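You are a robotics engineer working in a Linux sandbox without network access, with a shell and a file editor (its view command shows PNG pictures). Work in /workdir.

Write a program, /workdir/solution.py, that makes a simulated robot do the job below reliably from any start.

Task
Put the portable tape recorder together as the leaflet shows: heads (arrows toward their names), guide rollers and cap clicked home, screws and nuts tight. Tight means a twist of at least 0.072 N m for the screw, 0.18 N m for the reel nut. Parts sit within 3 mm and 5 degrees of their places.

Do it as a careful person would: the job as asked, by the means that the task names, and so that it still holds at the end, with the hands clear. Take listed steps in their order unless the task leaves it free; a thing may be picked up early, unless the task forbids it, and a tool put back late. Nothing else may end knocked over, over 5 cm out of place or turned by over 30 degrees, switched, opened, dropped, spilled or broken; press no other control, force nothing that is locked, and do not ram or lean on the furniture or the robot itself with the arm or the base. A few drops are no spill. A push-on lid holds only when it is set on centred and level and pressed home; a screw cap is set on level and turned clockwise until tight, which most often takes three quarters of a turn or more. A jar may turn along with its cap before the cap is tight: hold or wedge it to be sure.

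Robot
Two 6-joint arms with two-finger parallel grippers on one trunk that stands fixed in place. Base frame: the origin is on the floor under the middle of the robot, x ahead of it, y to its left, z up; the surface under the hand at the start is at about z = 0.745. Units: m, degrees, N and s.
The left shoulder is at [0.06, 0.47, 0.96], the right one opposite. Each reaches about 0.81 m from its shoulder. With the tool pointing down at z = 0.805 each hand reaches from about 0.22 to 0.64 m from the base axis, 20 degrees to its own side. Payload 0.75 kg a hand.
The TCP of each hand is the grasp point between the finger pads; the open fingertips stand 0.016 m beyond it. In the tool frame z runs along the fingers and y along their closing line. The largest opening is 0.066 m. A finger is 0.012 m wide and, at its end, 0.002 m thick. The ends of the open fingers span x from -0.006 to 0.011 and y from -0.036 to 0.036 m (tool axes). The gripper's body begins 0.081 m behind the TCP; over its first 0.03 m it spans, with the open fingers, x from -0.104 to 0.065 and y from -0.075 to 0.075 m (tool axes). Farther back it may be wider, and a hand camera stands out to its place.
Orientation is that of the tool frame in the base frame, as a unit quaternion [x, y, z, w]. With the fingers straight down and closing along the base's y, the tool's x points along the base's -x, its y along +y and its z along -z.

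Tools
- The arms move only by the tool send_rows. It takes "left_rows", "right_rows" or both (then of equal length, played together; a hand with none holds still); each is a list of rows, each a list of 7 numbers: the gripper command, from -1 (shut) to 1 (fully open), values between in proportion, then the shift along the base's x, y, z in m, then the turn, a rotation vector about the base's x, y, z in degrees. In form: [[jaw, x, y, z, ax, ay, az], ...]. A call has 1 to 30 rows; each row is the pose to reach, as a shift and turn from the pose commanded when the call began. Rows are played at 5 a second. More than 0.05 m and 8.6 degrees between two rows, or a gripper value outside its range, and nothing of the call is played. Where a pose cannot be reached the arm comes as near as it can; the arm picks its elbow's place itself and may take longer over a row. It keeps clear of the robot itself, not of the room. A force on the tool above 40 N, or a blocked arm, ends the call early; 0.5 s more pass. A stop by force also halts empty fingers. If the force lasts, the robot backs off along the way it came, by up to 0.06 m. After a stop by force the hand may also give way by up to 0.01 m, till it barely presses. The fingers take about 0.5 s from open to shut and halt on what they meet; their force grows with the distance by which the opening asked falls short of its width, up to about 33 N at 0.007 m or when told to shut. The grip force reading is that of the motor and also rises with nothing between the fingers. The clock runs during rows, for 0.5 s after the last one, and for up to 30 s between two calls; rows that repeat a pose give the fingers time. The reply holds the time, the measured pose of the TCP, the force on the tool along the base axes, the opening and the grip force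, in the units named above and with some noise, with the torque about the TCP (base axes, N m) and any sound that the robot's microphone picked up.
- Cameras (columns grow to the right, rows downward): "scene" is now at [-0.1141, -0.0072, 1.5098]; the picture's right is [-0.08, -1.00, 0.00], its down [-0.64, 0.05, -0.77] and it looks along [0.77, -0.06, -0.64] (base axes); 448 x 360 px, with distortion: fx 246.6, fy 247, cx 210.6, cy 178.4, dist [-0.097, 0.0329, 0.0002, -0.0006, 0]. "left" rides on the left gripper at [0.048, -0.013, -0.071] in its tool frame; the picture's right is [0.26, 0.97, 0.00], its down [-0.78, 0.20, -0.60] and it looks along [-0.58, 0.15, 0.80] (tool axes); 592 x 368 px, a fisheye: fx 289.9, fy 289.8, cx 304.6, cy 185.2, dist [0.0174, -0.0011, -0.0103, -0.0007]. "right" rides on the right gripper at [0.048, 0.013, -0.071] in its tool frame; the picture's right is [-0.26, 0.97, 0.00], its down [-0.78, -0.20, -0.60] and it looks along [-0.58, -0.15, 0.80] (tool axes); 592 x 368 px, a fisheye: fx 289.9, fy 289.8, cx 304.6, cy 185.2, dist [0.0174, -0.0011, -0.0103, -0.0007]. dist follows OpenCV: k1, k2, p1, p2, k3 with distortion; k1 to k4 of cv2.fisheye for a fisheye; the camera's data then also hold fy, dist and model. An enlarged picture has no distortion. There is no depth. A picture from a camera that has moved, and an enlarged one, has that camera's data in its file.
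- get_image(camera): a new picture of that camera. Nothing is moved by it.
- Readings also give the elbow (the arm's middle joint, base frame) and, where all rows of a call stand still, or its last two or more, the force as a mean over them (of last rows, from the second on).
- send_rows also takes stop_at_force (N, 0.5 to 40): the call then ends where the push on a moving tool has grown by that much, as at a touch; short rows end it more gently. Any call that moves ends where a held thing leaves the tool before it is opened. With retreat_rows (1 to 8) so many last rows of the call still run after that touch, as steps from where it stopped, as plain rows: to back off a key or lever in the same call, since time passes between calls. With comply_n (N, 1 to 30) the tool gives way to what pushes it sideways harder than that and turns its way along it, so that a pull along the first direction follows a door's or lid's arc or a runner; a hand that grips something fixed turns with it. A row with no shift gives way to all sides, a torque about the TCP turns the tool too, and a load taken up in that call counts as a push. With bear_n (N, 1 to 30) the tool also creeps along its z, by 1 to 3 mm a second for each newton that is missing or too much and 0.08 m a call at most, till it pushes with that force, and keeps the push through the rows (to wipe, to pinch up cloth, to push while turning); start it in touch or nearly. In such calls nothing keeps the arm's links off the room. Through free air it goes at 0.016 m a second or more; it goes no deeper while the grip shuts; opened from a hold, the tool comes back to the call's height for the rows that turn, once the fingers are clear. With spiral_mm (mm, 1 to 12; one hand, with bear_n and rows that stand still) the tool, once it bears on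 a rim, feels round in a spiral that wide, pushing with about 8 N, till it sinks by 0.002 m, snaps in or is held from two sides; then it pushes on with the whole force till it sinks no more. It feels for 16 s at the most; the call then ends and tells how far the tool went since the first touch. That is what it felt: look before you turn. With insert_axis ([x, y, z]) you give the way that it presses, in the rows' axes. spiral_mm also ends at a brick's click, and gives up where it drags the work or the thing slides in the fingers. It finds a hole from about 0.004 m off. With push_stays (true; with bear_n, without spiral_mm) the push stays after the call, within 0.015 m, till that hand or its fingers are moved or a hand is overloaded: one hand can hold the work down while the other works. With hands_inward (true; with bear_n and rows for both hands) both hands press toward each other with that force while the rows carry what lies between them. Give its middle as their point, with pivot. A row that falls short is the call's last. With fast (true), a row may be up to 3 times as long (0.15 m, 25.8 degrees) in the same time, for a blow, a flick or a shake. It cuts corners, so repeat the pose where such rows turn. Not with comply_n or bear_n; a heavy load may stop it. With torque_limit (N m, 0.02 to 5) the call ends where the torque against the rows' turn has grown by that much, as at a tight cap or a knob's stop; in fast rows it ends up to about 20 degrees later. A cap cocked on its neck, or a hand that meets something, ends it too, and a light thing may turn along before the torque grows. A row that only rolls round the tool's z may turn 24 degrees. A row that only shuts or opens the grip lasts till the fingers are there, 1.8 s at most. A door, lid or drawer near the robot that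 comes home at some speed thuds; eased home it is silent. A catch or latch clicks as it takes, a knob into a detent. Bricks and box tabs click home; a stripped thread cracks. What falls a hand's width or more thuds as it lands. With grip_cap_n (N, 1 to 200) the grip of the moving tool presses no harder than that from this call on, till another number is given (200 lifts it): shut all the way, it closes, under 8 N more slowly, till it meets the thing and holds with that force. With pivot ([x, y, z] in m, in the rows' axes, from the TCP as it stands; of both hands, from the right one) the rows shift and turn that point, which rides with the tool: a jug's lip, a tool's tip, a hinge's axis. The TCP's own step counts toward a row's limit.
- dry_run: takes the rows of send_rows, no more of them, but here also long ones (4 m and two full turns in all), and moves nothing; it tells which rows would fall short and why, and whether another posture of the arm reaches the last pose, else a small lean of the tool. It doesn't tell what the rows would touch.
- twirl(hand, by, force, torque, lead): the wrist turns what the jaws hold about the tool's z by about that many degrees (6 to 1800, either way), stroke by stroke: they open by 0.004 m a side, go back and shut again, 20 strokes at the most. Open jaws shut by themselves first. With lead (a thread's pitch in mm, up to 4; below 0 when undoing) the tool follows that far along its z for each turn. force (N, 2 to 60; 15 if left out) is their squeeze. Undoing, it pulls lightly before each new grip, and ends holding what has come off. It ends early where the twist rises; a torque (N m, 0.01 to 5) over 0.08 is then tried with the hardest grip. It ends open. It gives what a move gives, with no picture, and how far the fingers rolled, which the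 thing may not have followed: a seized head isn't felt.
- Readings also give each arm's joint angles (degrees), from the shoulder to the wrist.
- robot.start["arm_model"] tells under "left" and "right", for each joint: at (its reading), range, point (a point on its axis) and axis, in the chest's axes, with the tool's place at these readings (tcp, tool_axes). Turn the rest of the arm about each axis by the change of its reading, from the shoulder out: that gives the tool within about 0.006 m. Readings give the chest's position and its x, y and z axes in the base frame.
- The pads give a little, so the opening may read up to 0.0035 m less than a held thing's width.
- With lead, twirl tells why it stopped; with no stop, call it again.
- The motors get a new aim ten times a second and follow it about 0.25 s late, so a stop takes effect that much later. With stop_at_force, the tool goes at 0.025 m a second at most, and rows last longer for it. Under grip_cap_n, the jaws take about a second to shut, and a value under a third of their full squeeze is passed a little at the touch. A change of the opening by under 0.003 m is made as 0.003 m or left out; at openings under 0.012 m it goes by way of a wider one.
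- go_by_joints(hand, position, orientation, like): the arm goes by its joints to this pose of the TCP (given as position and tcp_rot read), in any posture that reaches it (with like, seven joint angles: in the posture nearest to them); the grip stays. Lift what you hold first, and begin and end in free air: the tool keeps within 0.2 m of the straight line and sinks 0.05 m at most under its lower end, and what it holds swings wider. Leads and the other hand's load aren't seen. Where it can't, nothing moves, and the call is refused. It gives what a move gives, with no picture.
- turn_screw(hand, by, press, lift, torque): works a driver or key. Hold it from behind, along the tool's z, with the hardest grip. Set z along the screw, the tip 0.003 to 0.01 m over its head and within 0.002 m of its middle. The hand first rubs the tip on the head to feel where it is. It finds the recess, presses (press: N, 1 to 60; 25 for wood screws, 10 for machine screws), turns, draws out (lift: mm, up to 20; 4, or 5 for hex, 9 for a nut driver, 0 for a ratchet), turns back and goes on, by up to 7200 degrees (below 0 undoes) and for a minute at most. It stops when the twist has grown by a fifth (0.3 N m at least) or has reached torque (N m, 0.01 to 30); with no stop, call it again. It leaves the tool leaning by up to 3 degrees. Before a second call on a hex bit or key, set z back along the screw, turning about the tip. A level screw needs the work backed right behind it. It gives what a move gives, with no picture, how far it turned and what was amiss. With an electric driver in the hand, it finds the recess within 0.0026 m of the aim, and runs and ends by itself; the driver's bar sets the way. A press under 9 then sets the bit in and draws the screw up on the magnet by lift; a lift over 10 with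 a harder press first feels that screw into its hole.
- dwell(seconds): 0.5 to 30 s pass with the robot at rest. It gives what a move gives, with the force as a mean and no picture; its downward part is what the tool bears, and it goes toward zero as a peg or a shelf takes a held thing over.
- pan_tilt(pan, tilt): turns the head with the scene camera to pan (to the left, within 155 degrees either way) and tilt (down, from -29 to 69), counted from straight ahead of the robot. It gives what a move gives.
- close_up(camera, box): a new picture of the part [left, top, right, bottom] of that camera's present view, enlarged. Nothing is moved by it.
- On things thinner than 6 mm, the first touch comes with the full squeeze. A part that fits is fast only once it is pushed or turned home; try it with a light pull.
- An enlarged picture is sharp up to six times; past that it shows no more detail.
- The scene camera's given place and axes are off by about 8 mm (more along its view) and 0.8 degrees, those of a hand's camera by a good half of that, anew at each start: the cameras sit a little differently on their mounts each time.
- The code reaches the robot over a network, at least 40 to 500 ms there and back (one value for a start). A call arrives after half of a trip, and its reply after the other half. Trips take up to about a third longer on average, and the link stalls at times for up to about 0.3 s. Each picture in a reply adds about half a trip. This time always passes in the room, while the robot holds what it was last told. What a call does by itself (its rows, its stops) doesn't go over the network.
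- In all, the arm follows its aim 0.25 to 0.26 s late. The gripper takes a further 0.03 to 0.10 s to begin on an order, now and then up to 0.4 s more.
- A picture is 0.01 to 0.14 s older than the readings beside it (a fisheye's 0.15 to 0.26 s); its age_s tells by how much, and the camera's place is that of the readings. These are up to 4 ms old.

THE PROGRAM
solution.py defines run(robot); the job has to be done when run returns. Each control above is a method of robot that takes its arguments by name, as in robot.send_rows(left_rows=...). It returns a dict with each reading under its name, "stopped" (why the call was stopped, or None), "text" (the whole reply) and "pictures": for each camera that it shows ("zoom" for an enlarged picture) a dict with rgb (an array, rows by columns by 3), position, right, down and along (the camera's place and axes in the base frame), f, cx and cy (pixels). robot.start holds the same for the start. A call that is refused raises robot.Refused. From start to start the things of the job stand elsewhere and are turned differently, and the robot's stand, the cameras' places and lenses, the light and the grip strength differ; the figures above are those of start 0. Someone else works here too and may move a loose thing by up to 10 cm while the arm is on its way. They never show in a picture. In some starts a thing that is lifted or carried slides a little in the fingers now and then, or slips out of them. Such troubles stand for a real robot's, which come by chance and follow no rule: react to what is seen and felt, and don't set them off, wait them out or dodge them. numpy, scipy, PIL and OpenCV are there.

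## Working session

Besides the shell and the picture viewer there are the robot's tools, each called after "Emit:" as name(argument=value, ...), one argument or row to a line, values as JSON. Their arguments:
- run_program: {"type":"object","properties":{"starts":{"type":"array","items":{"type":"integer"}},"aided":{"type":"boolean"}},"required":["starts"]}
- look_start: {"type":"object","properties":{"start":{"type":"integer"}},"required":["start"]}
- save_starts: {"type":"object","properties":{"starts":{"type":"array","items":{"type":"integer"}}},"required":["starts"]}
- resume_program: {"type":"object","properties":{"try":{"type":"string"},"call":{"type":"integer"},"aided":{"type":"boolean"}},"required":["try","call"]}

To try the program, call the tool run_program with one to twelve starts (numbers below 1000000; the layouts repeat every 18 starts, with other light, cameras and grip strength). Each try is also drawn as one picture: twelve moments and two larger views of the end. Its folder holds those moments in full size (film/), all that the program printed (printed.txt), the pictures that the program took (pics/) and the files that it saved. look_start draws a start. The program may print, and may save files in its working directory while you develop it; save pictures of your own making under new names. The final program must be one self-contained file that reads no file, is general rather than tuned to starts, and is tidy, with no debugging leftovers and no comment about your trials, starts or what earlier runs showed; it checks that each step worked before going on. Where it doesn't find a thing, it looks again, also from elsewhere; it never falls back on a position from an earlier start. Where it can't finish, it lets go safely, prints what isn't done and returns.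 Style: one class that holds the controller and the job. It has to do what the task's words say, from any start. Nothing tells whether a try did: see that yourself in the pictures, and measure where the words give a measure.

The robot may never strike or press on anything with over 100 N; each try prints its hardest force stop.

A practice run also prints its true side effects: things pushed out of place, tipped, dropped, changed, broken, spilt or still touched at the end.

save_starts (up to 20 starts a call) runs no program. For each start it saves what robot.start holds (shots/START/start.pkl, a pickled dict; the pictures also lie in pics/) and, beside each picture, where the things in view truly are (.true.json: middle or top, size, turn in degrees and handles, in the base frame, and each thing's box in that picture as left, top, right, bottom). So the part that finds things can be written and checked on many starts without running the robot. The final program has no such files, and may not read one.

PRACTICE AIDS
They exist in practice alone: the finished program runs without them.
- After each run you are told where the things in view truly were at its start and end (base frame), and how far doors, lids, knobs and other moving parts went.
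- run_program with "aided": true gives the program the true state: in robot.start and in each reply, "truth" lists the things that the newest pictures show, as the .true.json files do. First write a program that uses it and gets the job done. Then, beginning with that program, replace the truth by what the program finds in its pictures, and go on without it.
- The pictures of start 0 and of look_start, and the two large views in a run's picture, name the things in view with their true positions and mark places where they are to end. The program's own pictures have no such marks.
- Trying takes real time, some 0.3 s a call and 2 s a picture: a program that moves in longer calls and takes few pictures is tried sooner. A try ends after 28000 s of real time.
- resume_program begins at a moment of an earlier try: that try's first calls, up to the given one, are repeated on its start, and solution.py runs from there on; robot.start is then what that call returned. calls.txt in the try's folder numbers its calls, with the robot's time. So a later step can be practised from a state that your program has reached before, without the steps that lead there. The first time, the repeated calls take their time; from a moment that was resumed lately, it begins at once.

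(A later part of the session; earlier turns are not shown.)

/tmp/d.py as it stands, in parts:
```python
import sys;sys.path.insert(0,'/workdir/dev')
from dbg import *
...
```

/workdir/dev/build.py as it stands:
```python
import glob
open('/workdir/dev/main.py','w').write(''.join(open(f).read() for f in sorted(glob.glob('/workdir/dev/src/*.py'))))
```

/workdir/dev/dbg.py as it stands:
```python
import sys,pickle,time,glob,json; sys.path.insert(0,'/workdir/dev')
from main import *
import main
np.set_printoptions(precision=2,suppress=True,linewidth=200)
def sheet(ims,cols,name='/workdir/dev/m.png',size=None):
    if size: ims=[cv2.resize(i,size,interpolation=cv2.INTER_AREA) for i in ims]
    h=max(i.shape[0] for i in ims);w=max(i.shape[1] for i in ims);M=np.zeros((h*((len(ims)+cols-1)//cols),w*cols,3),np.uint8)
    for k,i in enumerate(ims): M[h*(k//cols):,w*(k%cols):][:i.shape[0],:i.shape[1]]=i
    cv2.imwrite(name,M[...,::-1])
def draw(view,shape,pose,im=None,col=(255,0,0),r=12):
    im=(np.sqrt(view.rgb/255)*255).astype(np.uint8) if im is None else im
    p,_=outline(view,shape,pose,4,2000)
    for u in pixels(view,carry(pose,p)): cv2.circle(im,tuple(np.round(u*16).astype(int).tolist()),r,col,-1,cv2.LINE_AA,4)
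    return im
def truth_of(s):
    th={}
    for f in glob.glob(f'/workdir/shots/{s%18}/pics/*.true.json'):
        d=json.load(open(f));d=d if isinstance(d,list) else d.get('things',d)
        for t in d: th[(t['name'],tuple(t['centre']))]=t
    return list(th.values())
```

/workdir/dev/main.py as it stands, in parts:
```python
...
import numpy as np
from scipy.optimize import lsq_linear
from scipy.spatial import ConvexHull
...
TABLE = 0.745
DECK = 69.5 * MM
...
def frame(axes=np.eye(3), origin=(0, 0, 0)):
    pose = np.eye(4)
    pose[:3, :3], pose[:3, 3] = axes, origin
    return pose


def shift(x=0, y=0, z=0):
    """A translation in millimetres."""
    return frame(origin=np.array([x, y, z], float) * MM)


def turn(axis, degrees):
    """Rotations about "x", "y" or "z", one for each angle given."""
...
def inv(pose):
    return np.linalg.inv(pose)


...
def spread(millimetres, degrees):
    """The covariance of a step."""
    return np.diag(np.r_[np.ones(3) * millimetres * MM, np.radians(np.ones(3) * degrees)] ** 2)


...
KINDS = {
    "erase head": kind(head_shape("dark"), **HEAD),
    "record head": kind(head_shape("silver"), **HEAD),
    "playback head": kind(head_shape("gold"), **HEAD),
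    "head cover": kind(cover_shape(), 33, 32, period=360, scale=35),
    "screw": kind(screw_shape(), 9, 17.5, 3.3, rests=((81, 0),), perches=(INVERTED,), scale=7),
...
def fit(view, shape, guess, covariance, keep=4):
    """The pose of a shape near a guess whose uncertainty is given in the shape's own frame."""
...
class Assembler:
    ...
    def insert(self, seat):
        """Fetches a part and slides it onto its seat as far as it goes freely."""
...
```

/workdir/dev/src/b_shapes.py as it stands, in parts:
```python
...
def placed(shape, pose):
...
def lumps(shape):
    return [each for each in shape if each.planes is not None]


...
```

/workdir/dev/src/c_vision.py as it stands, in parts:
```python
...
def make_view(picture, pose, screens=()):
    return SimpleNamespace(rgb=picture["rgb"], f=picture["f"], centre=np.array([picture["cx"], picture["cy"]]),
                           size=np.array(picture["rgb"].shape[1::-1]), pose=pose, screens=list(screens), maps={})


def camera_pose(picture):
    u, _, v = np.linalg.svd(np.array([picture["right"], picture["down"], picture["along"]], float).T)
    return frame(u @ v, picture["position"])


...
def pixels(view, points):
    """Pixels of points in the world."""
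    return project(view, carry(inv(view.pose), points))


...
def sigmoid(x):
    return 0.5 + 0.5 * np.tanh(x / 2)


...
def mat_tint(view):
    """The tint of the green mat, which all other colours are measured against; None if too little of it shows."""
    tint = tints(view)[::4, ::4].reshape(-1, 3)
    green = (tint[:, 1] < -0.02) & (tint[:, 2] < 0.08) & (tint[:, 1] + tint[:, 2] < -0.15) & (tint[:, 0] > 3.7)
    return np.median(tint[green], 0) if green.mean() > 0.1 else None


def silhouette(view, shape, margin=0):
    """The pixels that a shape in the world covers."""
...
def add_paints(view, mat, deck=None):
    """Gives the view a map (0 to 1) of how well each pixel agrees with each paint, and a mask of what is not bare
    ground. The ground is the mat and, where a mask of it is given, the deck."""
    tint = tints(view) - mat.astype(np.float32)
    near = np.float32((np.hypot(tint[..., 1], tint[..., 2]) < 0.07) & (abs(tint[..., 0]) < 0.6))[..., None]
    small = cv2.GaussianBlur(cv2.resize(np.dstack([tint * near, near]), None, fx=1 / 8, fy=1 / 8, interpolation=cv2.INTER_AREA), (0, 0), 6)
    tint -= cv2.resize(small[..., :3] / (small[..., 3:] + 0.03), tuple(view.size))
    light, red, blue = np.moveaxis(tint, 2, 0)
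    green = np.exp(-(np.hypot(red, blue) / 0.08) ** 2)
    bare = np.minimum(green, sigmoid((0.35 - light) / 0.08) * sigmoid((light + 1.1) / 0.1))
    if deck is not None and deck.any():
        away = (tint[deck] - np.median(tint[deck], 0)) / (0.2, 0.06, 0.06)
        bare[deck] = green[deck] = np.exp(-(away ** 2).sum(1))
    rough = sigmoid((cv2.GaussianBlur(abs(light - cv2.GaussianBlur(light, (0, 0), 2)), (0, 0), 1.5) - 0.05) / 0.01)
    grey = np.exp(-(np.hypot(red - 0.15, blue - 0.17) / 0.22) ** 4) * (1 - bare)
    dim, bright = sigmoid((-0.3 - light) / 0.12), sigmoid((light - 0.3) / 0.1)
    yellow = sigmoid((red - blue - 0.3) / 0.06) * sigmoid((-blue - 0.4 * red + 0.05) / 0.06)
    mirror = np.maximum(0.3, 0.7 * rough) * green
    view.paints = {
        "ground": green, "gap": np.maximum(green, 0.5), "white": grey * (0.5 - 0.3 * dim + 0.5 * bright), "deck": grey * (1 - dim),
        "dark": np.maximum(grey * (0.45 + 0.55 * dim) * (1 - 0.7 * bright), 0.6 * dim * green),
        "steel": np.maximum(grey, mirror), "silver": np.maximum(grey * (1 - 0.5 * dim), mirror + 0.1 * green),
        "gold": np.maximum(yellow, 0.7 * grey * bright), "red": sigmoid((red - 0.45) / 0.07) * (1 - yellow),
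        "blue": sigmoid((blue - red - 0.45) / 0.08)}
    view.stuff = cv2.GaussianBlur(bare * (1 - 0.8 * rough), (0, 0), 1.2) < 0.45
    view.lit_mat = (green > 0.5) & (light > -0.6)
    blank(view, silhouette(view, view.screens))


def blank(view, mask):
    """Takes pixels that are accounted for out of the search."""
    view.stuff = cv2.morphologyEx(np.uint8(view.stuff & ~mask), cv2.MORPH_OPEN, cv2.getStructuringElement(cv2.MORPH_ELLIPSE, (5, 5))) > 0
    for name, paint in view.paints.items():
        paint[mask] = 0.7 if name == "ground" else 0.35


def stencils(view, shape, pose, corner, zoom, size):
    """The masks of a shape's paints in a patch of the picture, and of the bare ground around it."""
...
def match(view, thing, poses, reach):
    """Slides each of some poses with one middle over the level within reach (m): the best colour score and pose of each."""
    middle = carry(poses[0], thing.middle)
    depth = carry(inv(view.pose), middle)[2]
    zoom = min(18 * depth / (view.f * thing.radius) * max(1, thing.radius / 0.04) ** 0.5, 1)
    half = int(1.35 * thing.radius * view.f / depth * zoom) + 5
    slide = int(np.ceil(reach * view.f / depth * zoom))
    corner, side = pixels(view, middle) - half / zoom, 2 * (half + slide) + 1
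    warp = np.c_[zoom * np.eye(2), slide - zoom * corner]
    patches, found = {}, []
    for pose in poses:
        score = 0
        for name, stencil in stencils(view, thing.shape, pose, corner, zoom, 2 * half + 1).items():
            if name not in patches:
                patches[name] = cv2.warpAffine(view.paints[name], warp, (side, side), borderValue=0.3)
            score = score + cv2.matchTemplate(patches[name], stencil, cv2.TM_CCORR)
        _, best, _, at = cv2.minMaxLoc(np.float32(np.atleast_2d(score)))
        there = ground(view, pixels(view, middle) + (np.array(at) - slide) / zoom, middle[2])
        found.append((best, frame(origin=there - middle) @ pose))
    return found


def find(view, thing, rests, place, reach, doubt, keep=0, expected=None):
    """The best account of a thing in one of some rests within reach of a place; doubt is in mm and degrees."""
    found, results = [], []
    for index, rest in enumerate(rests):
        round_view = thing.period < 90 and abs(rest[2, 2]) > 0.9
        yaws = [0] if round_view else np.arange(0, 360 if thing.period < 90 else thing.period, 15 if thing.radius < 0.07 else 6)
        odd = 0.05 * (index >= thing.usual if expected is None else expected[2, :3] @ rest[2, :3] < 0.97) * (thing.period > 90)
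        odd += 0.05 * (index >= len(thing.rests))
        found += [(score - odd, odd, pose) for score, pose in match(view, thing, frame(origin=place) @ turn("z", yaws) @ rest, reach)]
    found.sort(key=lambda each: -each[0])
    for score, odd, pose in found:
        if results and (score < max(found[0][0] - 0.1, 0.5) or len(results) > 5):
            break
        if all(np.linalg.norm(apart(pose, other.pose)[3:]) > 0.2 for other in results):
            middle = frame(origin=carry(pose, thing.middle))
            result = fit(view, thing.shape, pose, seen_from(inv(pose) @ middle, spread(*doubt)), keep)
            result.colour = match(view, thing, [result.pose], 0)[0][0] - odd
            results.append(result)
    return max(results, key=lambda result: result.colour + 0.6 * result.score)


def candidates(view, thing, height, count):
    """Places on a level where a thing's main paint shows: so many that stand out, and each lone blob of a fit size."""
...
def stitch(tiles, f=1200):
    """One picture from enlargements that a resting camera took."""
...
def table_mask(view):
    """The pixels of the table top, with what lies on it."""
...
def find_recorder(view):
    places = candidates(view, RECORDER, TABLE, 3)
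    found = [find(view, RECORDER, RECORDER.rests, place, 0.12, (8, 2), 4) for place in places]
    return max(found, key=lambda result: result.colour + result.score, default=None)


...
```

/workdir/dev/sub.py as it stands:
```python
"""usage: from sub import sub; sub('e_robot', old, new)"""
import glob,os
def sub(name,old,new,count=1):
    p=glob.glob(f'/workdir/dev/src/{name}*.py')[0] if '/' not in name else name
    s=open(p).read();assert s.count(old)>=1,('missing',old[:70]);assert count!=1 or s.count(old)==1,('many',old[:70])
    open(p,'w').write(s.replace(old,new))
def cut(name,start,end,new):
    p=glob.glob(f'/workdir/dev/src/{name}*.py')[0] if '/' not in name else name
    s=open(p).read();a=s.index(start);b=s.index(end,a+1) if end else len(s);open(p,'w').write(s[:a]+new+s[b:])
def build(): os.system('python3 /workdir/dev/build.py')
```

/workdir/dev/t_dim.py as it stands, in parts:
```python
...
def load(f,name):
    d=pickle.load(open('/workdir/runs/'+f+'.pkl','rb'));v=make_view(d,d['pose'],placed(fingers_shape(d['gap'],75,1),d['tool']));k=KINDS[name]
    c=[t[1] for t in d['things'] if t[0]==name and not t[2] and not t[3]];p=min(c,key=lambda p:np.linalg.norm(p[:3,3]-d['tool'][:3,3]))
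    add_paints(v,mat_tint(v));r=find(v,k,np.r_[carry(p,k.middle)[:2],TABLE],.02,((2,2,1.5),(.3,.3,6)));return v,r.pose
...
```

View /tmp/m.png

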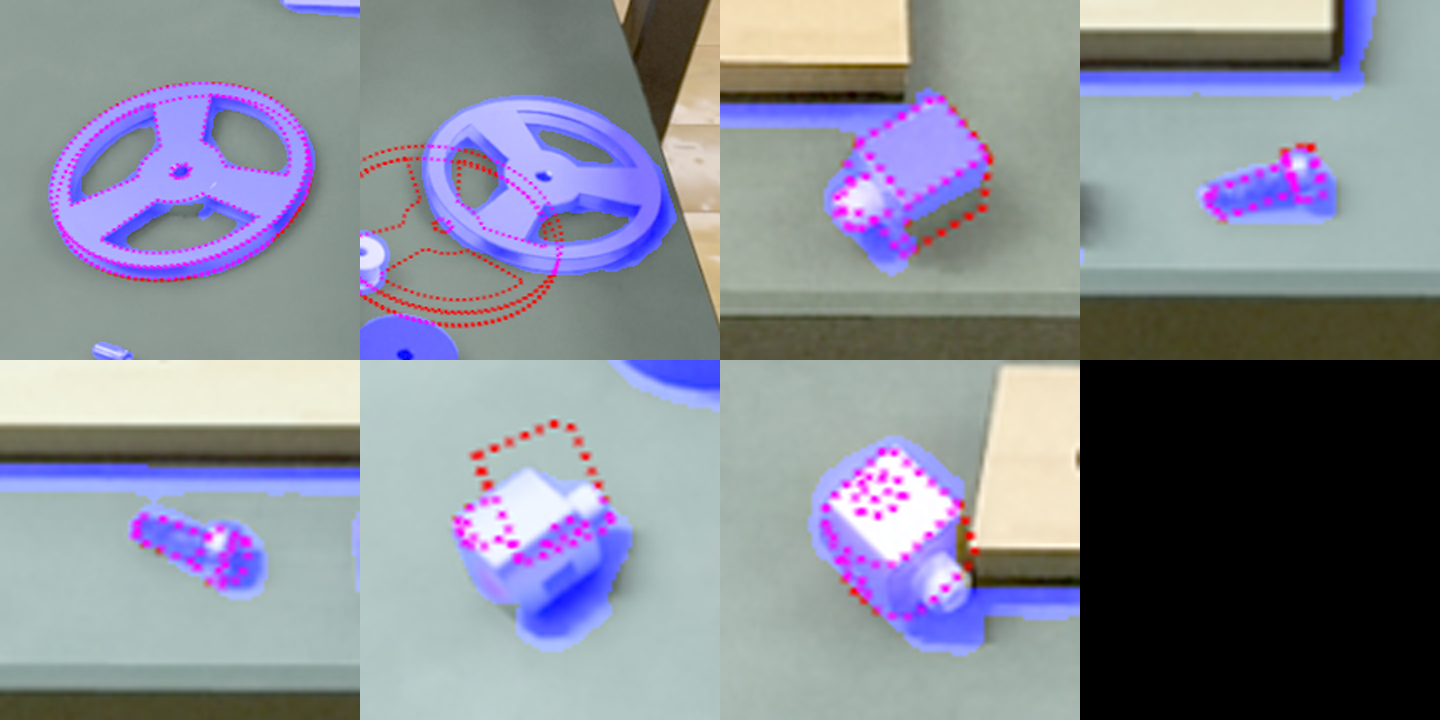

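```bash
cd /workdir; cat > /tmp/e.py <<'E'
import sys;sys.path.insert(0,'/workdir/dev')
from sub import *
sub('c_vision','cv2.warpAffine(view.paints[name], warp, (side, side), borderValue=0.3)','cv2.warpAffine(view.paints[name], warp, (side, side), borderValue=0.3) + 1e-4')
sub('c_vision','mirror = np.maximum(0.3, 0.7 * rough) * green','mirror = np.maximum(0.15 + 0.5 * (1 - bare), 0.7 * rough)')
sub('c_vision','mirror + 0.1 * green),','mirror + 0.15 * green),')
sub('c_vision','''"gold": np.maximum(yellow, 0.7 * grey * bright)''','''"gold": np.maximum(yellow, sigmoid((light - 0.6) / 0.1) * (0.4 + 0.4 * grey))''')
sub('c_vision','''score < max(found[0][0] - 0.1, 0.5) or len(results) > 5''','''score < max(found[0][0] - 0.15, 0.45) or len(results) > 13''')
sub('c_vision','result.colour + 0.6 * result.score)\n\n\ndef cand','result.colour + 0.8 * result.score)\n\n\ndef cand')
sub('c_vision','''                blank(view, mask)
    return taken''','''                view.stuff &= ~silhouette(view, placed(lumps(things[name].shape), result.pose), 11 if name in large else 5)
                blank(view, mask)
    return taken''')
build()
E
python3 /tmp/e.py; OMP_NUM_THREADS=1 python3 /tmp/d.py 2>&1 | cut -c1-150 | grep -v '^$' | head -18
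```

```text
1 empty reel 12 nearest cand 1.5096521713974504 0.8225917816162109 0.8094802240119322 [ 1.89 -0.08  0.24]
1 empty reel 12 nearest cand 4.251566125970156 0.7459771037101746 0.8268371517822283 [-2.36  0.41  1.17]
4 record head 19 nearest cand 4.692196580635402 0.7214369177818298 0.6555620346236727 [ 0.34  0.97 -0.11]
6 screw 13 nearest cand 4.288395211429116 0.7407861948013306 0.52046542357752 [-2.34 -0.78  0.77]
6 screw 13 nearest cand 5.339350828522176 0.8032612800598145 0.5447535493136234 [-0.45 -0.47  0.72]
6 record head 15 nearest cand 6.58500017173491 0.7337659001350403 0.6278356097679859 [ 1.25 -0.12  0.07]
3 playback head 7 nearest cand 2.5778179912511785 0.5842507004737854 0.44319034006167046 [1.31 1.67 3.46]
         4709837 function calls in 38.057 seconds
   Ordered by: cumulative time
   List reduced from 234 to 16 due to restriction <16>
   ncalls  tottime  percall  cumtime  percall filename:lineno(function)
        1    0.115    0.115   38.057   38.057 /workdir/dev/main.py:794(find_things)
       85    0.024    0.000   37.300    0.439 /workdir/dev/main.py:725(find)
      835    0.260    0.000   27.745    0.033 /workdir/dev/main.py:703(match)
     7224   25.237    0.003   25.237    0.003 {matchTemplate}
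      738    0.022    0.000    8.300    0.011 /workdir/dev/main.py:608(fit)
     1476    1.131    0.001    8.098    0.005 /workdir/dev/main.py:535(refine)
     2952    0.537    0.000    2.706    0.001 /workdir/dev/main.py:471(outline)
```

```bash
cd /workdir; cat > /tmp/e.py <<'E'
import sys;sys.path.insert(0,'/workdir/dev')
from sub import *
cut('c_vision','    patches, found = {}, []','        there = ground','''    spectra, found, size = {}, [], (fft.next_fast_len(side, True),) * 2
    for pose in poses:
        total = np.zeros((size[0], size[1] // 2 + 1), np.complex64)
        for name, stencil in stencils(view, thing.shape, pose, corner, zoom, 2 * half + 1).items():
            if name not in spectra:
                spectra[name] = fft.rfft2(cv2.warpAffine(view.paints[name], warp, (side, side), borderValue=0.3) + 1e-4, size)
            total += spectra[name] * fft.rfft2(stencil, size).conj()
        _, best, _, at = cv2.minMaxLoc(fft.irfft2(total, size)[:2 * slide + 1, :2 * slide + 1].copy())
''')
sub('a_geom','from scipy.optimize','from scipy import fft\nfrom scipy.optimize')
sub('c_vision','''np.maximum(yellow, sigmoid((light - 0.6) / 0.1) * (0.4 + 0.4 * grey))''','np.maximum.reduce([yellow, 0.5 * grey * bright, 0.9 * glare])')
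sub('c_vision','''    view.paints = {''','''    glare = sigmoid((view.rgb[..., 1].astype(np.float32) - 225) / 8)
    view.paints = {''')
build()
E
python3 /tmp/e.py
export OMP_NUM_THREADS=1; (python3 dev/t_surv.py 0 1 2 3 4 > /tmp/a.txt 2>&1 &) ; timeout 540 python3 dev/t_surv.py 5 6 7 8 9 > /tmp/b.txt 2>&1; sleep 10; cat /tmp/a.txt /tmp/b.txt | grep -v " rec " | sed 's/block.*scver/../' | cut -c1-400
```

```text
   19 ..:1.20/-1 hever:1.19/1 guler:1.41/3 guler:1.34/1 piler:1.43/2 renut:1.37/-1 renut:1.36/-1 rocap:1.39/1 screw:1.39/3 screw:1.31/1 eread:1.30/2 plead:1.40/2 reead:1.30/3 caeve:1.27/4 24.7 302
   19 scver:1.25/-1 block:1.54/-1 hever:1.31/3 emeel:1.43/2 emeel:1.34/2 reble:1.48/1 reble:1.41/4 caeve:1.33/2 guler:1.34/0 guler:1.33/3 piler:1.37/3 renut:1.41/-1 renut:1.38/-1 rocap:1.40/2 screw:1.35/2 plead:1.36/2 reead:1.32/2 screw:1.26/3 eread:1.20/2 22.7 317
   19 ..:1.19/-1 hever:1.09/1 guler:1.34/0 guler:1.29/0 piler:1.34/1 renut:1.35/1 renut:1.34/695 rocap:1.39/0 screw:1.38/1 screw:1.31/1 plead:1.41/1 eread:1.25/0 reead:1.24/2 caeve:1.21/-1 22.9 317
   19 ..:1.24/-1 hever:1.20/1 caeve:1.32/2 guler:1.32/1 guler:1.28/3 piler:1.42/1 renut:1.38/-1 renut:1.38/-1 rocap:1.38/3 screw:1.34/2 screw:1.31/3 eread:1.38/3 reead:1.33/2 plead:1.20/2 23.5 317
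   19 ..:1.19/-1 hever:1.15/1 guler:1.39/1 guler:1.27/3 piler:1.43/1 renut:1.39/2 renut:1.38/623 rocap:1.41/1 screw:1.39/664 screw:1.38/1 eread:1.33/1 plead:1.40/1 reead:1.28/1 caeve:1.25/0 18.2 317
   19 ..:1.19/-1 hever:1.11/0 caeve:1.32/1 piler:1.42/0 renut:1.37/-1 rocap:1.36/1 screw:1.30/1 plead:1.31/2 guler:1.26/2 screw:1.26/2 reead:1.26/1 guler:1.25/1 renut:1.24/-1 eread:1.15/3 28.5 284
   19 ..:1.05/-1 guler:1.28/1 piler:1.32/0 renut:1.32/-1 renut:1.28/-1 screw:1.31/0 eread:1.27/1 caeve:1.24/1 reead:1.24/1 screw:1.23/1 guler:1.20/1 rocap:1.15/1 plead:1.15/1 27.9 316
   19 ..:1.20/-1 caeve:1.32/1 guler:1.37/1 guler:1.31/1 piler:1.43/1 renut:1.41/-1 renut:1.33/-1 rocap:1.39/1 screw:1.33/1 screw:1.29/2 eread:1.39/1 reead:1.35/1 plead:1.14/3 23.9 316
   19 ..:1.20/-1 caeve:1.35/1 guler:1.30/2 guler:1.27/1 piler:1.36/2 renut:1.38/-1 renut:1.34/-1 rocap:1.38/2 plead:1.37/1 reead:1.38/2 screw:1.24/2 screw:1.24/1 eread:1.18/2 26.0 316
   19 ..:1.24/-1 caeve:1.35/2 guler:1.37/3 piler:1.40/3 renut:1.34/-1 renut:1.32/-1 rocap:1.40/2 eread:1.28/3 plead:1.36/2 guler:1.26/4 reead:1.26/4 screw:1.25/3 screw:1.23/4 25.0 316
```

```bash
cd /workdir; cat > /tmp/f.py <<'E'
import sys;sys.path.insert(0,'/workdir/dev')
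from dbg import *
import collections
D=collections.defaultdict(list);LG=[]
for f in glob.glob('runs/02[01]_*/calls.pkl'):
    for c in pickle.load(open(f,'rb')):
        D[c['caller']].append(c['F'][2])
        if c['caller'] in('settle','glide'): LG.append(np.degrees(c['aims'][-1]-c['q']))
for k,v in D.items(): print(k,len(v),np.percentile(v,[1,10,50,90,97,99,100]).round(1))
print(np.percentile(LG,[.5,5,50,95,99.5],axis=0))
E
python3 /tmp/f.py; free -m; grep -h "slide\|press" runs/021_start54/log.txt runs/021_start59/log.txt runs/021_start60/log.txt | cut -c1-120 | head -50
```

```text
g 1008 [-3.5 -2.3  1.2  5.1 18.3 27.4 37.3]
settle 582 [-3.4 -2.2  0.5  2.2  7.6 16.5 19.7]
twist 5 [0.3 0.7 1.7 3.  3.2 3.3 3.3]
job 18 [ 1.9  3.4 18.6 27.4 28.1 28.6 28.8]
[[-0.78 -2.58 -1.5  -0.77 -0.71 -0.79]
 [-0.39 -2.38 -1.12 -0.46 -0.54 -0.49]
 [-0.08 -0.86 -0.46  0.01 -0.1  -0.01]
 [ 0.36 -0.31  0.14  0.6   0.35  0.48]
 [ 0.53  1.09  1.09  1.45  0.58  0.75]]
               total        used        free      shared  buff/cache   available
Mem:            3984         354        3492          13         358        3629
Swap:              0           0           0
   163     slide 3 push None [-1.29  0.63  9.04] 0.1 F [-4.  6.  2.] M [0.05, 0.01, 0.02]
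   164     slide 3 push None [-0.27  1.26  8.48] 0.2 F [-3.  6.  2.] M [0.05, -0.03, 0.02]
   169     slide 17 push 3 [-0.26  1.13  8.19] 0.1 F [  8. -10.  -3.] M [-0.07, -0.1, 0.01]
   170     slide 3 push None [0.33 1.27 8.56] 0.6 F [-0.  2.  3.] M [0.05, 0.02, 0.03]
   174     slide 17 push 3 [-0.44 -1.28  7.2 ] 0.3 F [ 2. -4.  0.] M [0.07, 0.02, 0.06]
   176     slide 3 push None [-0.37 -1.04  7.25] 0.3 F [-8.  9.  5.] M [0.03, 0.13, -0.01]
   180     slide 17 push 3 [-0.21 -0.94  6.64] 0.5 F [-0. -2.  1.] M [0.1, 0.07, 0.04]
   182     slide 3 push None [-0.12 -0.94  6.4 ] 0.4 F [-6.  4.  5.] M [0.18, 0.2, 0.12]
   198     slide 3 push None [ 2.   -0.77  6.77] 0.3 F [-2.  0.  2.] M [0.0, -0.02, 0.06]
   199     slide 3 push None [ 2.07 -0.03  6.59] 0.6 F [-2.  2.  3.] M [0.09, 0.04, 0.05]
   203     slide 17 push 3 [-0.18 -0.47  5.1 ] 0.1 F [ 0. -5.  1.] M [0.11, 0.07, 0.05]
   235     press 3 push 10 [-2.38  1.04 14.96] F [1. 1. 9.] M [0.25, 0.03, 0.05]
   236     press 3 push 14 [-2.4   1.12 14.72] F [ 4.  4. 14.] M [0.21, 0.11, 0.02]
   238     press 3 push 18 [-2.52  1.09 14.58] F [ 5.  5. 18.] M [0.22, 0.1, 0.04]
   239     press 3 push 22 [-2.63  0.97 14.41] F [ 2.  3. 22.] M [0.33, 0.06, -0.02]
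   241     press 3 push 26 [-2.58  0.98 14.1 ] F [ 8.  7. 26.] M [0.23, 0.07, 0.04]
   242     press 2 push None [-2.55  0.75 14.02] F [-4. -0. -1.] M [0.08, -0.1, -0.02]
   267     press 3 push 10 [-7.1  -0.07 29.16] F [-2. -2. 13.] M [0.11, 0.0, -0.02]
   269     press 3 push 17 [-8.98 -0.94 28.26] F [-0.  1. 20.] M [0.17, -0.13, -0.01]
   270     press 3 push 24 [-10.65  -1.28  27.72] F [ 5.  7. 26.] M [0.01, 0.12, 0.03]
   272     press 3 push 30 [-11.74  -1.54  27.13] F [ 5.  4. 35.] M [0.18, -0.05, 0.06]
   274     press 3 push 37 [-14.28  -2.08  28.09] F [ 1. -0. -1.] M [0.04, -0.06, -0.01]
   276     press 2 push None [-15.08  -1.95  27.77] F [1. 1. 2.] M [-0.08, 0.07, 0.02]
   301     press 3 push 10 [ 0.14  4.5  11.09] F [-1.  0. 13.] M [-0.1, 0.07, -0.08]
   303     press 3 push 14 [ 0.13  4.38 10.97] F [ 0.  1. 16.] M [-0.06, 0.06, -0.02]
   304     press 3 push 18 [ 0.18  4.32 10.55] F [ 4.  3. 19.] M [0.0, 0.01, -0.05]
   306     press 3 push 22 [0.05 4.59 8.34] F [-1. -4. 21.] M [0.14, -0.04, 0.14]
   307     press 2 push None [-0.15  4.67  8.06] F [-4. -4.  3.] M [-0.02, 0.03, 0.02]
   380     slide 3 push None [0.19 0.23 6.25] 0.8 F [-1. -3.  5.] M [0.18, 0.05, 0.1]
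   381     slide 3 push None [0.14 0.28 6.19] 0.7 F [-3.  1.  6.] M [0.19, 0.12, 0.12]
   386     slide 17 push 3 [0.04 0.1  6.05] 0.1 F [-0. -1.  1.] M [0.08, 0.1, 0.05]
   387     slide 3 push None [0.06 0.26 5.97] 0.3 F [-9. 12.  7.] M [-0.02, 0.1, 0.02]
   453     press 3 push 10 [-7.85 -4.5   6.03] F [ 3.  2. 26.] M [-0.51, 0.02, 0.1]
   455     press 3 push 14 [-9.22 -4.22  6.36] F [ 6.  3. 28.] M [-0.59, 0.05, 0.17]
   456     press 3 push 18 [-10.56  -4.11   6.65] F [ 6.  5. 33.] M [-0.84, 0.11, 0.15]
   458     press 3 push 22 [-11.85  -4.03   6.87] F [-0.  1. 35.] M [-0.91, -0.18, 0.14]
   460     press 3 push 26 [-14.31  -4.25   7.97] F [9. 6. 5.] M [-0.17, 0.02, 0.21]
   462     press 2 push None [-15.52  -3.     8.99] F [-0. -1. 17.] M [-0.51, -0.05, 0.08]
   482     press 3 push 10 [-1.7  -4.9   5.45] F [-1. -1.  7.] M [0.03, 0.05, -0.03]
   484     press 3 push 17 [-1.8  -4.78  5.35] F [-0. -1. 21.] M [0.02, -0.31, -0.27]
   485     press 3 push 24 [-1.85 -4.7   5.25] F [ 2.  1. 31.] M [-0.2, 0.11, 0.0]
   487     press 3 push 30 [-1.9  -4.75  5.27] F [ 2.  1. 37.] M [-0.17, -0.07, -0.03]
   489     press 3 push 37 [-3.8  -7.85  5.55] F [-3. -2. -0.] M [0.04, -0.03, 0.01]
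   490     press 2 push None [-3.85 -7.81  5.3 ] F [-4. -5.  4.] M [-0.09, 0.05, 0.06]
   518     press 3 push 10 [ 1.1   1.91 10.84] F [2. 2. 0.] M [-0.03, -0.06, 0.05]
   519     press 3 push 14 [ 2.65 -1.5   6.39] F [-2.  0.  6.] M [0.12, -0.03, 0.02]
   521     press 3 push 18 [ 2.89 -1.66  6.41] F [ 5.  6. 10.] M [0.03, -0.15, -0.06]
   522     press 3 push 22 [ 2.91 -1.75  6.42] F [10.  9. 14.] M [0.08, -0.01, -0.02]
   523     press 3 push 26 [ 3.21 -2.01  6.12] F [ 7.  8. 17.] M [0.11, -0.14, 0.06]
   525     press 2 push None [ 2.45 -1.39  8.31] F [ 2.  3. -2.] M [-0.02, 0.02, -0.03]grep: runs/021_start54/log.txt: No such file or directory
```

```bash
cd /workdir; cat > /tmp/d.py <<'E'
import sys;sys.path.insert(0,'/workdir/dev')
from dbg import *
ims=[]
for s in range(10):
    L=pickle.load(open(f'runs/009_start{s}/log.pkl','rb'));pic=stitch([l['pic'] for l in L if l['tag']=='tile']);del L
    v=make_view(pic,camera_pose(pic));add_paints(v,mat_tint(v));blank(v,~table_mask(v));r=find_recorder(v);T=truth_of(s)
    t=[t for t in T if 'tape' in t['name']][0];R=frame(origin=[*t['centre'][:2],TABLE+DECK])@turn('z',t['yaw'])@shift(0,5.5)
    v.pose=R@inv(r.pose)@v.pose;k=KINDS['head cover'];t=[t for t in T if t['name']=='head cover'][0];o=[]
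    for a in (0,180):
        P=frame(origin=[*t['centre'][:2],TABLE])@turn('z',t['yaw']+a);f=fit(v,k.shape,P,spread((2,2,1),(.4,.4,3)),0);o+=[match(v,k,[f.pose],0)[0][0],f.score]
        if a==0: u=pixels(v,np.array(t['centre'])).astype(int);ims.append(draw(v,k.shape,f.pose,r=6)[u[1]-110:u[1]+110,u[0]-170:u[0]+170])
    print(s,t['yaw'],np.array(o))
sheet(ims,5,'/tmp/m.png')
E
OMP_NUM_THREADS=1 python3 /tmp/d.py; python3 - <<'E'
import sys;sys.path.insert(0,'/workdir/dev')
from dbg import *
print([[t['yaw'] for t in truth_of(s) if t['name']=='head cover'] for s in range(10,18)])
E
```

```text
0 -88.0 [0.64 0.84 0.63 0.72]
1 168.0 [0.68 0.81 0.67 0.71]
2 -92.0 [0.59 0.75 0.61 0.63]
3 -88.0 [0.65 0.86 0.66 0.74]
4 -88.0 [0.62 0.82 0.62 0.69]
5 -89.0 [0.6  0.73 0.61 0.62]
6 -94.0 [0.65 0.9  0.63 0.73]
7 -87.0 [0.66 0.83 0.66 0.71]
8 95.0 [0.69 0.86 0.72 0.8 ]
9 98.0 [0.72 0.86 0.74 0.83]
[[-95.0], [84.0], [-83.0], [-96.0], [-88.0], [102.0], [-100.0], [-88.0]]
```

```bash
cd /workdir; grep -h "  rec " runs/02[01]_*/log.txt | awk '{print $3,$4,$5}' | sort -k2 -n | awk 'NR<=12||NR%40==0' | tr '\n' ';'; echo; grep -h "  rec " runs/02[01]_*/log.txt | awk '{print $5}' | sort -n | head -8 | tr '\n' ' '; echo; cat /tmp/lst.py | head -20; sed -n 1,30p dev/t_dim.py
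```

```text
False 0.21 101;False 0.29 102;False 0.31 104;False 0.31 108;False 0.31 229;False 0.34 233;False 0.37 123;False 0.39 110;False 0.39 122;False 0.4 113;False 0.4 132;True 0.4 147;True 0.72 125;True 0.81 184;True 0.85 384;True 0.88 438;
85 96 97 101 102 104 105 108 
import glob,re,collections,sys
R=collections.defaultdict(list)
for f in sorted(glob.glob('/workdir/runs/0[12]*/log.txt')):
    v=None
    for l in open(f):
        m=re.search(r'-> (v\d+)',l)
        if m: v=m[1]
        m=re.search(r'rest (.*) (True|False) ([\d.]+)',l)
        if m: R[m[1]].append((f.split('/')[-2]+'/'+v,float(m[3])))
import pickle;pickle.dump(dict(R),open('/tmp/rests.pkl','wb'))
for k,v in R.items(): print(k,[x[1] for x in v])
from dbg import *
def load(f,name):
    d=pickle.load(open('/workdir/runs/'+f+'.pkl','rb'));v=make_view(d,d['pose'],placed(fingers_shape(d['gap'],75,1),d['tool']));k=KINDS[name]
    c=[t[1] for t in d['things'] if t[0]==name and not t[2] and not t[3]];p=min(c,key=lambda p:np.linalg.norm(p[:3,3]-d['tool'][:3,3]))
    add_paints(v,mat_tint(v));r=find(v,k,np.r_[carry(p,k.middle)[:2],TABLE],.02,((2,2,1.5),(.3,.3,6)));return v,r.pose
def tune(build,D,V,steps=(.6,.3,.15)):
    def sc(D): return np.mean([fit(v,build(D),p,spread(1.2,(.3,.3,1)),0).score for v,p in V])
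    best=sc(D);print('start',best)
    for st in steps:
        for _ in range(2):
            for k in D:
                for s in (st,-st):
                    while (x:=sc({**D,k:D[k]+s}))>best+1e-3: best=x;D[k]+=s
    print(best,{k:round(x,2) for k,x in D.items()});ims=[]
    for v,p in V:
        f=fit(v,build(D),p,spread(1.2,(1.5,1.5,1)),0);print(round(f.score,2),tilt_of(f.pose).round(1),(f.pose[2,3]-TABLE)*1e3)
        c=np.int32(pixels(v,carry(f.pose,(0,0,.008))));im=draw(v,build(D),f.pose,r=6);ims.append(im[max(c[1]-110,0):c[1]+110,c[0]-110:c[0]+110])
    sheet(ims,3,'/tmp/m.png',(440,440))
def zoomed(v,point,r,S=440):
    c=pixels(v,point);z=S/(2*r*1e-3*v.f/np.linalg.norm(v.pose[:3,3]-point))
    return make_view(dict(rgb=cv2.warpAffine(v.rgb,np.c_[z*np.eye(2),S/2-z*c],(S,S),flags=cv2.INTER_CUBIC),f=v.f*z,cx=S/2+z*(v.centre[0]-c[0]),cy=S/2+z*(v.centre[1]-c[1])),v.pose,v.screens)
def over(v,shape,p,middle,r,S=440):
    big=zoomed(v,carry(p,middle),r,S);im=(np.sqrt(big.rgb/255)*255).astype(np.uint8);pts,_=outline(big,shape,p,9,2000)
    for u in pixels(big,carry(p,pts)): cv2.circle(im,tuple(np.round(u*16).astype(int).tolist()),16,(0,0,255),-1,cv2.LINE_AA,4)
    return im
def load2(f,name):
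    """held or fitted"""
    d=pickle.load(open('/workdir/runs/'+f+'.pkl','rb'));v=make_view(d,d['pose'],placed(fingers_shape(d['gap'],75,1),d['tool']));k=KINDS[name]
    p=[(d['tool'] if t[3] else d['rec'])@t[1] for t in d['things'] if t[0]==name and (t[2] or t[3])][-1]
    return v,fit(v,k.shape,p,spread(1.5,(3,3,4)),4).pose
```

```bash
cd /workdir; wc dev/src/*.py dev/*.py; cat dev/src/a_geom.py
```

```text
   160    779   5882 dev/src/a_geom.py
   265   1918  13771 dev/src/b_shapes.py
   400   3063  23797 dev/src/c_vision.py
   130    889   7215 dev/src/d_plan.py
   402   2478  22023 dev/src/e_robot.py
   134    725   6590 dev/src/f_job.py
    56    202   3687 dev/ba.py
    59    196   3499 dev/base.py
     2      7    128 dev/build.py
    20     70   1105 dev/dbg.py
    27     67   1556 dev/exp1.py
    23     49   1438 dev/exp2.py
    32     69   2046 dev/exp3.py
    18     59   1127 dev/exp4.py
    41    103   2530 dev/exp5.py
    33    100   2419 dev/exp6.py
    18     69   1068 dev/exp7.py
    44     95   2180 dev/exp_old.py
    21     68   1545 dev/fake.py
   105    326   6896 dev/harness.py
  1491   9852  79278 dev/main.py
     9     37    426 dev/mont.py
    10     45    621 dev/sub.py
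    25     76   1450 dev/t_arm.py
    13     36   1065 dev/t_col.py
    20    121   1451 dev/t_ctl.py
    30    103   2112 dev/t_dim.py
    17     45   1197 dev/t_fing.py
    20     37   1190 dev/t_grip.py
     8     74    753 dev/t_lay.py
    15     51   1070 dev/t_mos.py
    64    188   5539 dev/t_parts.py
    42     90   2543 dev/t_rec.py
    16     63   1056 dev/t_rec2.py
    16     53   1333 dev/t_surv.py
   177    519  11051 dev/vis.py
  3963  22722 222637 total
"""Assembles the portable tape recorder with two arms, guided by models fitted to the cameras' pictures.

Poses are 4 x 4 matrices in metres. Shapes are written in millimetres, angles in degrees; joint angles are radians.
"""
from types import SimpleNamespace

import cv2
import numpy as np
from scipy import fft
from scipy.optimize import lsq_linear
from scipy.spatial import ConvexHull
from scipy.spatial.transform import Rotation

MM = 1e-3
TABLE = 0.745
DECK = 69.5 * MM
HANDS = ("left", "right")


# ---------------------------------------------------------------- poses

def frame(axes=np.eye(3), origin=(0, 0, 0)):
    pose = np.eye(4)
    pose[:3, :3], pose[:3, 3] = axes, origin
    return pose


def shift(x=0, y=0, z=0):
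    """A translation in millimetres."""
    return frame(origin=np.array([x, y, z], float) * MM)


def turn(axis, degrees):
    """Rotations about "x", "y" or "z", one for each angle given."""
    angle = np.radians(degrees)
    i, j = {"x": (1, 2), "y": (2, 0), "z": (0, 1)}[axis]
    pose = np.broadcast_to(np.eye(4), np.shape(angle) + (4, 4)).copy()
    pose[..., i, i] = pose[..., j, j] = np.cos(angle)
    pose[..., j, i], pose[..., i, j] = np.sin(angle), -np.sin(angle)
    return pose


def inv(pose):
    return np.linalg.inv(pose)


def carry(pose, points):
    return np.asarray(points) @ pose[:3, :3].T + pose[:3, 3]


def unit(vectors):
    vectors = np.asarray(vectors, float)
    return vectors / np.maximum(np.linalg.norm(vectors, axis=-1, keepdims=True), 1e-12)


def rotvec(axes):
    return Rotation.from_matrix(axes).as_rotvec()


def nudged(pose, step):
    """The pose after a shift and a turn (six numbers) in its own frame."""
    return pose @ frame(Rotation.from_rotvec(step[3:]).as_matrix(), step[:3])


def apart(pose, other):
    """The step that nudges one pose into the other."""
    between = inv(pose) @ other
    return np.r_[between[:3, 3], rotvec(between[:3, :3])]


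def spread(millimetres, degrees):
    """The covariance of a step."""
    return np.diag(np.r_[np.ones(3) * millimetres * MM, np.radians(np.ones(3) * degrees)] ** 2)


def seen_from(pose, covariance):
    """A covariance of steps in one frame, restated in the frame in which that one has the given pose."""
    lever = np.zeros((6, 6))
    lever[:3, :3] = lever[3:, 3:] = pose[:3, :3]
    lever[:3, 3:] = np.cross(pose[:3, 3], pose[:3, :3].T).T
    return lever @ covariance @ lever.T


def yaw_of(pose):
    return np.degrees(np.arctan2(pose[..., 1, 0], pose[..., 0, 0]))


def tilt_of(pose):
    return np.degrees(np.arccos(np.clip(pose[..., 2, 2], -1, 1)))


def wrapped(degrees, period=360):
    return (degrees + period / 2) % period - period / 2


def righted(pose):
    """The pose with its z turned straight up the shortest way."""
    axis = unit(np.cross(pose[:3, 2], (0, 0, 1))) * np.radians(tilt_of(pose))
    return frame(Rotation.from_rotvec(axis).as_matrix() @ pose[:3, :3], pose[:3, 3])


def swung(pose, centre, degrees):
    """The pose turned about the vertical through a point."""
    return frame(origin=centre) @ turn("z", degrees) @ frame(origin=-np.asarray(centre)) @ pose


def leaning(azimuth, tilt):
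    """A tool that points down and leans toward the azimuth; with a positive tilt its camera is underneath."""
    return turn("z", azimuth) @ turn("y", 180 - np.asarray(tilt))


# ---------------------------------------------------------------- arms

SHOULDER = {"left": np.array([0.06, 0.47, 0.96]), "right": np.array([0.06, -0.47, 0.96])}
UPPER_ARM, FOREARM, WRIST = np.hypot(0.3, 0.06), 0.3, 0.1998
ELBOW_SET = np.arctan2(0.06, 0.3)


def tool_at(hand, joints):
    """Forward kinematics: waist, shoulder, elbow, forearm roll, wrist pitch, wrist roll."""
    waist, shoulder, elbow, roll, pitch, spin = np.degrees(joints).T
    base = turn("z", waist)
    upper = base @ turn("y", shoulder + np.degrees(ELBOW_SET))
    fore = base @ turn("y", shoulder + elbow)
    tool = fore @ turn("z", roll) @ turn("y", pitch) @ turn("z", spin)
    links = UPPER_ARM * upper[..., :3, 2] + FOREARM * fore[..., :3, 2] + WRIST * tool[..., :3, 2]
    tool[..., :3, 3] = SHOULDER[hand] + links
    return tool


def wrist_of(hand, tool):
    return tool[..., :3, 3] - WRIST * tool[..., :3, 2] - SHOULDER[hand]


def joints_for(hand, tool):
    """Inverse kinematics with the elbow up; a pose too far away gets the stretched arm."""
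    wrist = wrist_of(hand, tool)
    far = np.linalg.norm(wrist, axis=-1).clip(0.05, UPPER_ARM + FOREARM - 1e-5)
    waist = np.arctan2(wrist[..., 1], wrist[..., 0])
    slope = np.arctan2(np.hypot(wrist[..., 0], wrist[..., 1]), wrist[..., 2])
    upper = slope - np.arccos((UPPER_ARM ** 2 + far ** 2 - FOREARM ** 2) / (2 * UPPER_ARM * far))
    fore = slope + np.arccos((FOREARM ** 2 + far ** 2 - UPPER_ARM ** 2) / (2 * FOREARM * far))
    rest = turn("y", -np.degrees(fore)) @ turn("z", -np.degrees(waist)) @ tool
    return np.stack([waist, upper - ELBOW_SET, fore - upper + ELBOW_SET, np.arctan2(rest[..., 1, 2], rest[..., 0, 2]),
                     np.arccos(rest[..., 2, 2].clip(-1, 1)), np.arctan2(rest[..., 2, 1], -rest[..., 2, 0])], -1)


def ramp(value, easy, limit):
    """A cost that grows from 0 at the easy value to 1 at the limit and is infinite past it."""
    share = np.maximum((value - easy) / (limit - easy), 0)
    return np.where(share > 1, np.inf, share ** 2)


def strain(hand, tool):
    """How awkward tool poses are for an arm; infinite where it cannot take them."""
    wrist = wrist_of(hand, tool)
    _, _, _, roll, pitch, spin = np.moveaxis(np.degrees(joints_for(hand, tool)), -1, 0)
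    return (2 * ramp(np.linalg.norm(wrist, axis=-1), 0.55, 0.598) + ramp(np.hypot(wrist[..., 0], wrist[..., 1]), 0.28, 0.19)
            + ramp(wrist[..., 0], 0.1, 0.0) + ramp(abs(roll), 40, 150) + ramp(pitch, 40, 15) + ramp(pitch, 90, 106)
            + ramp(abs(spin), 60, 166) / 2)
```

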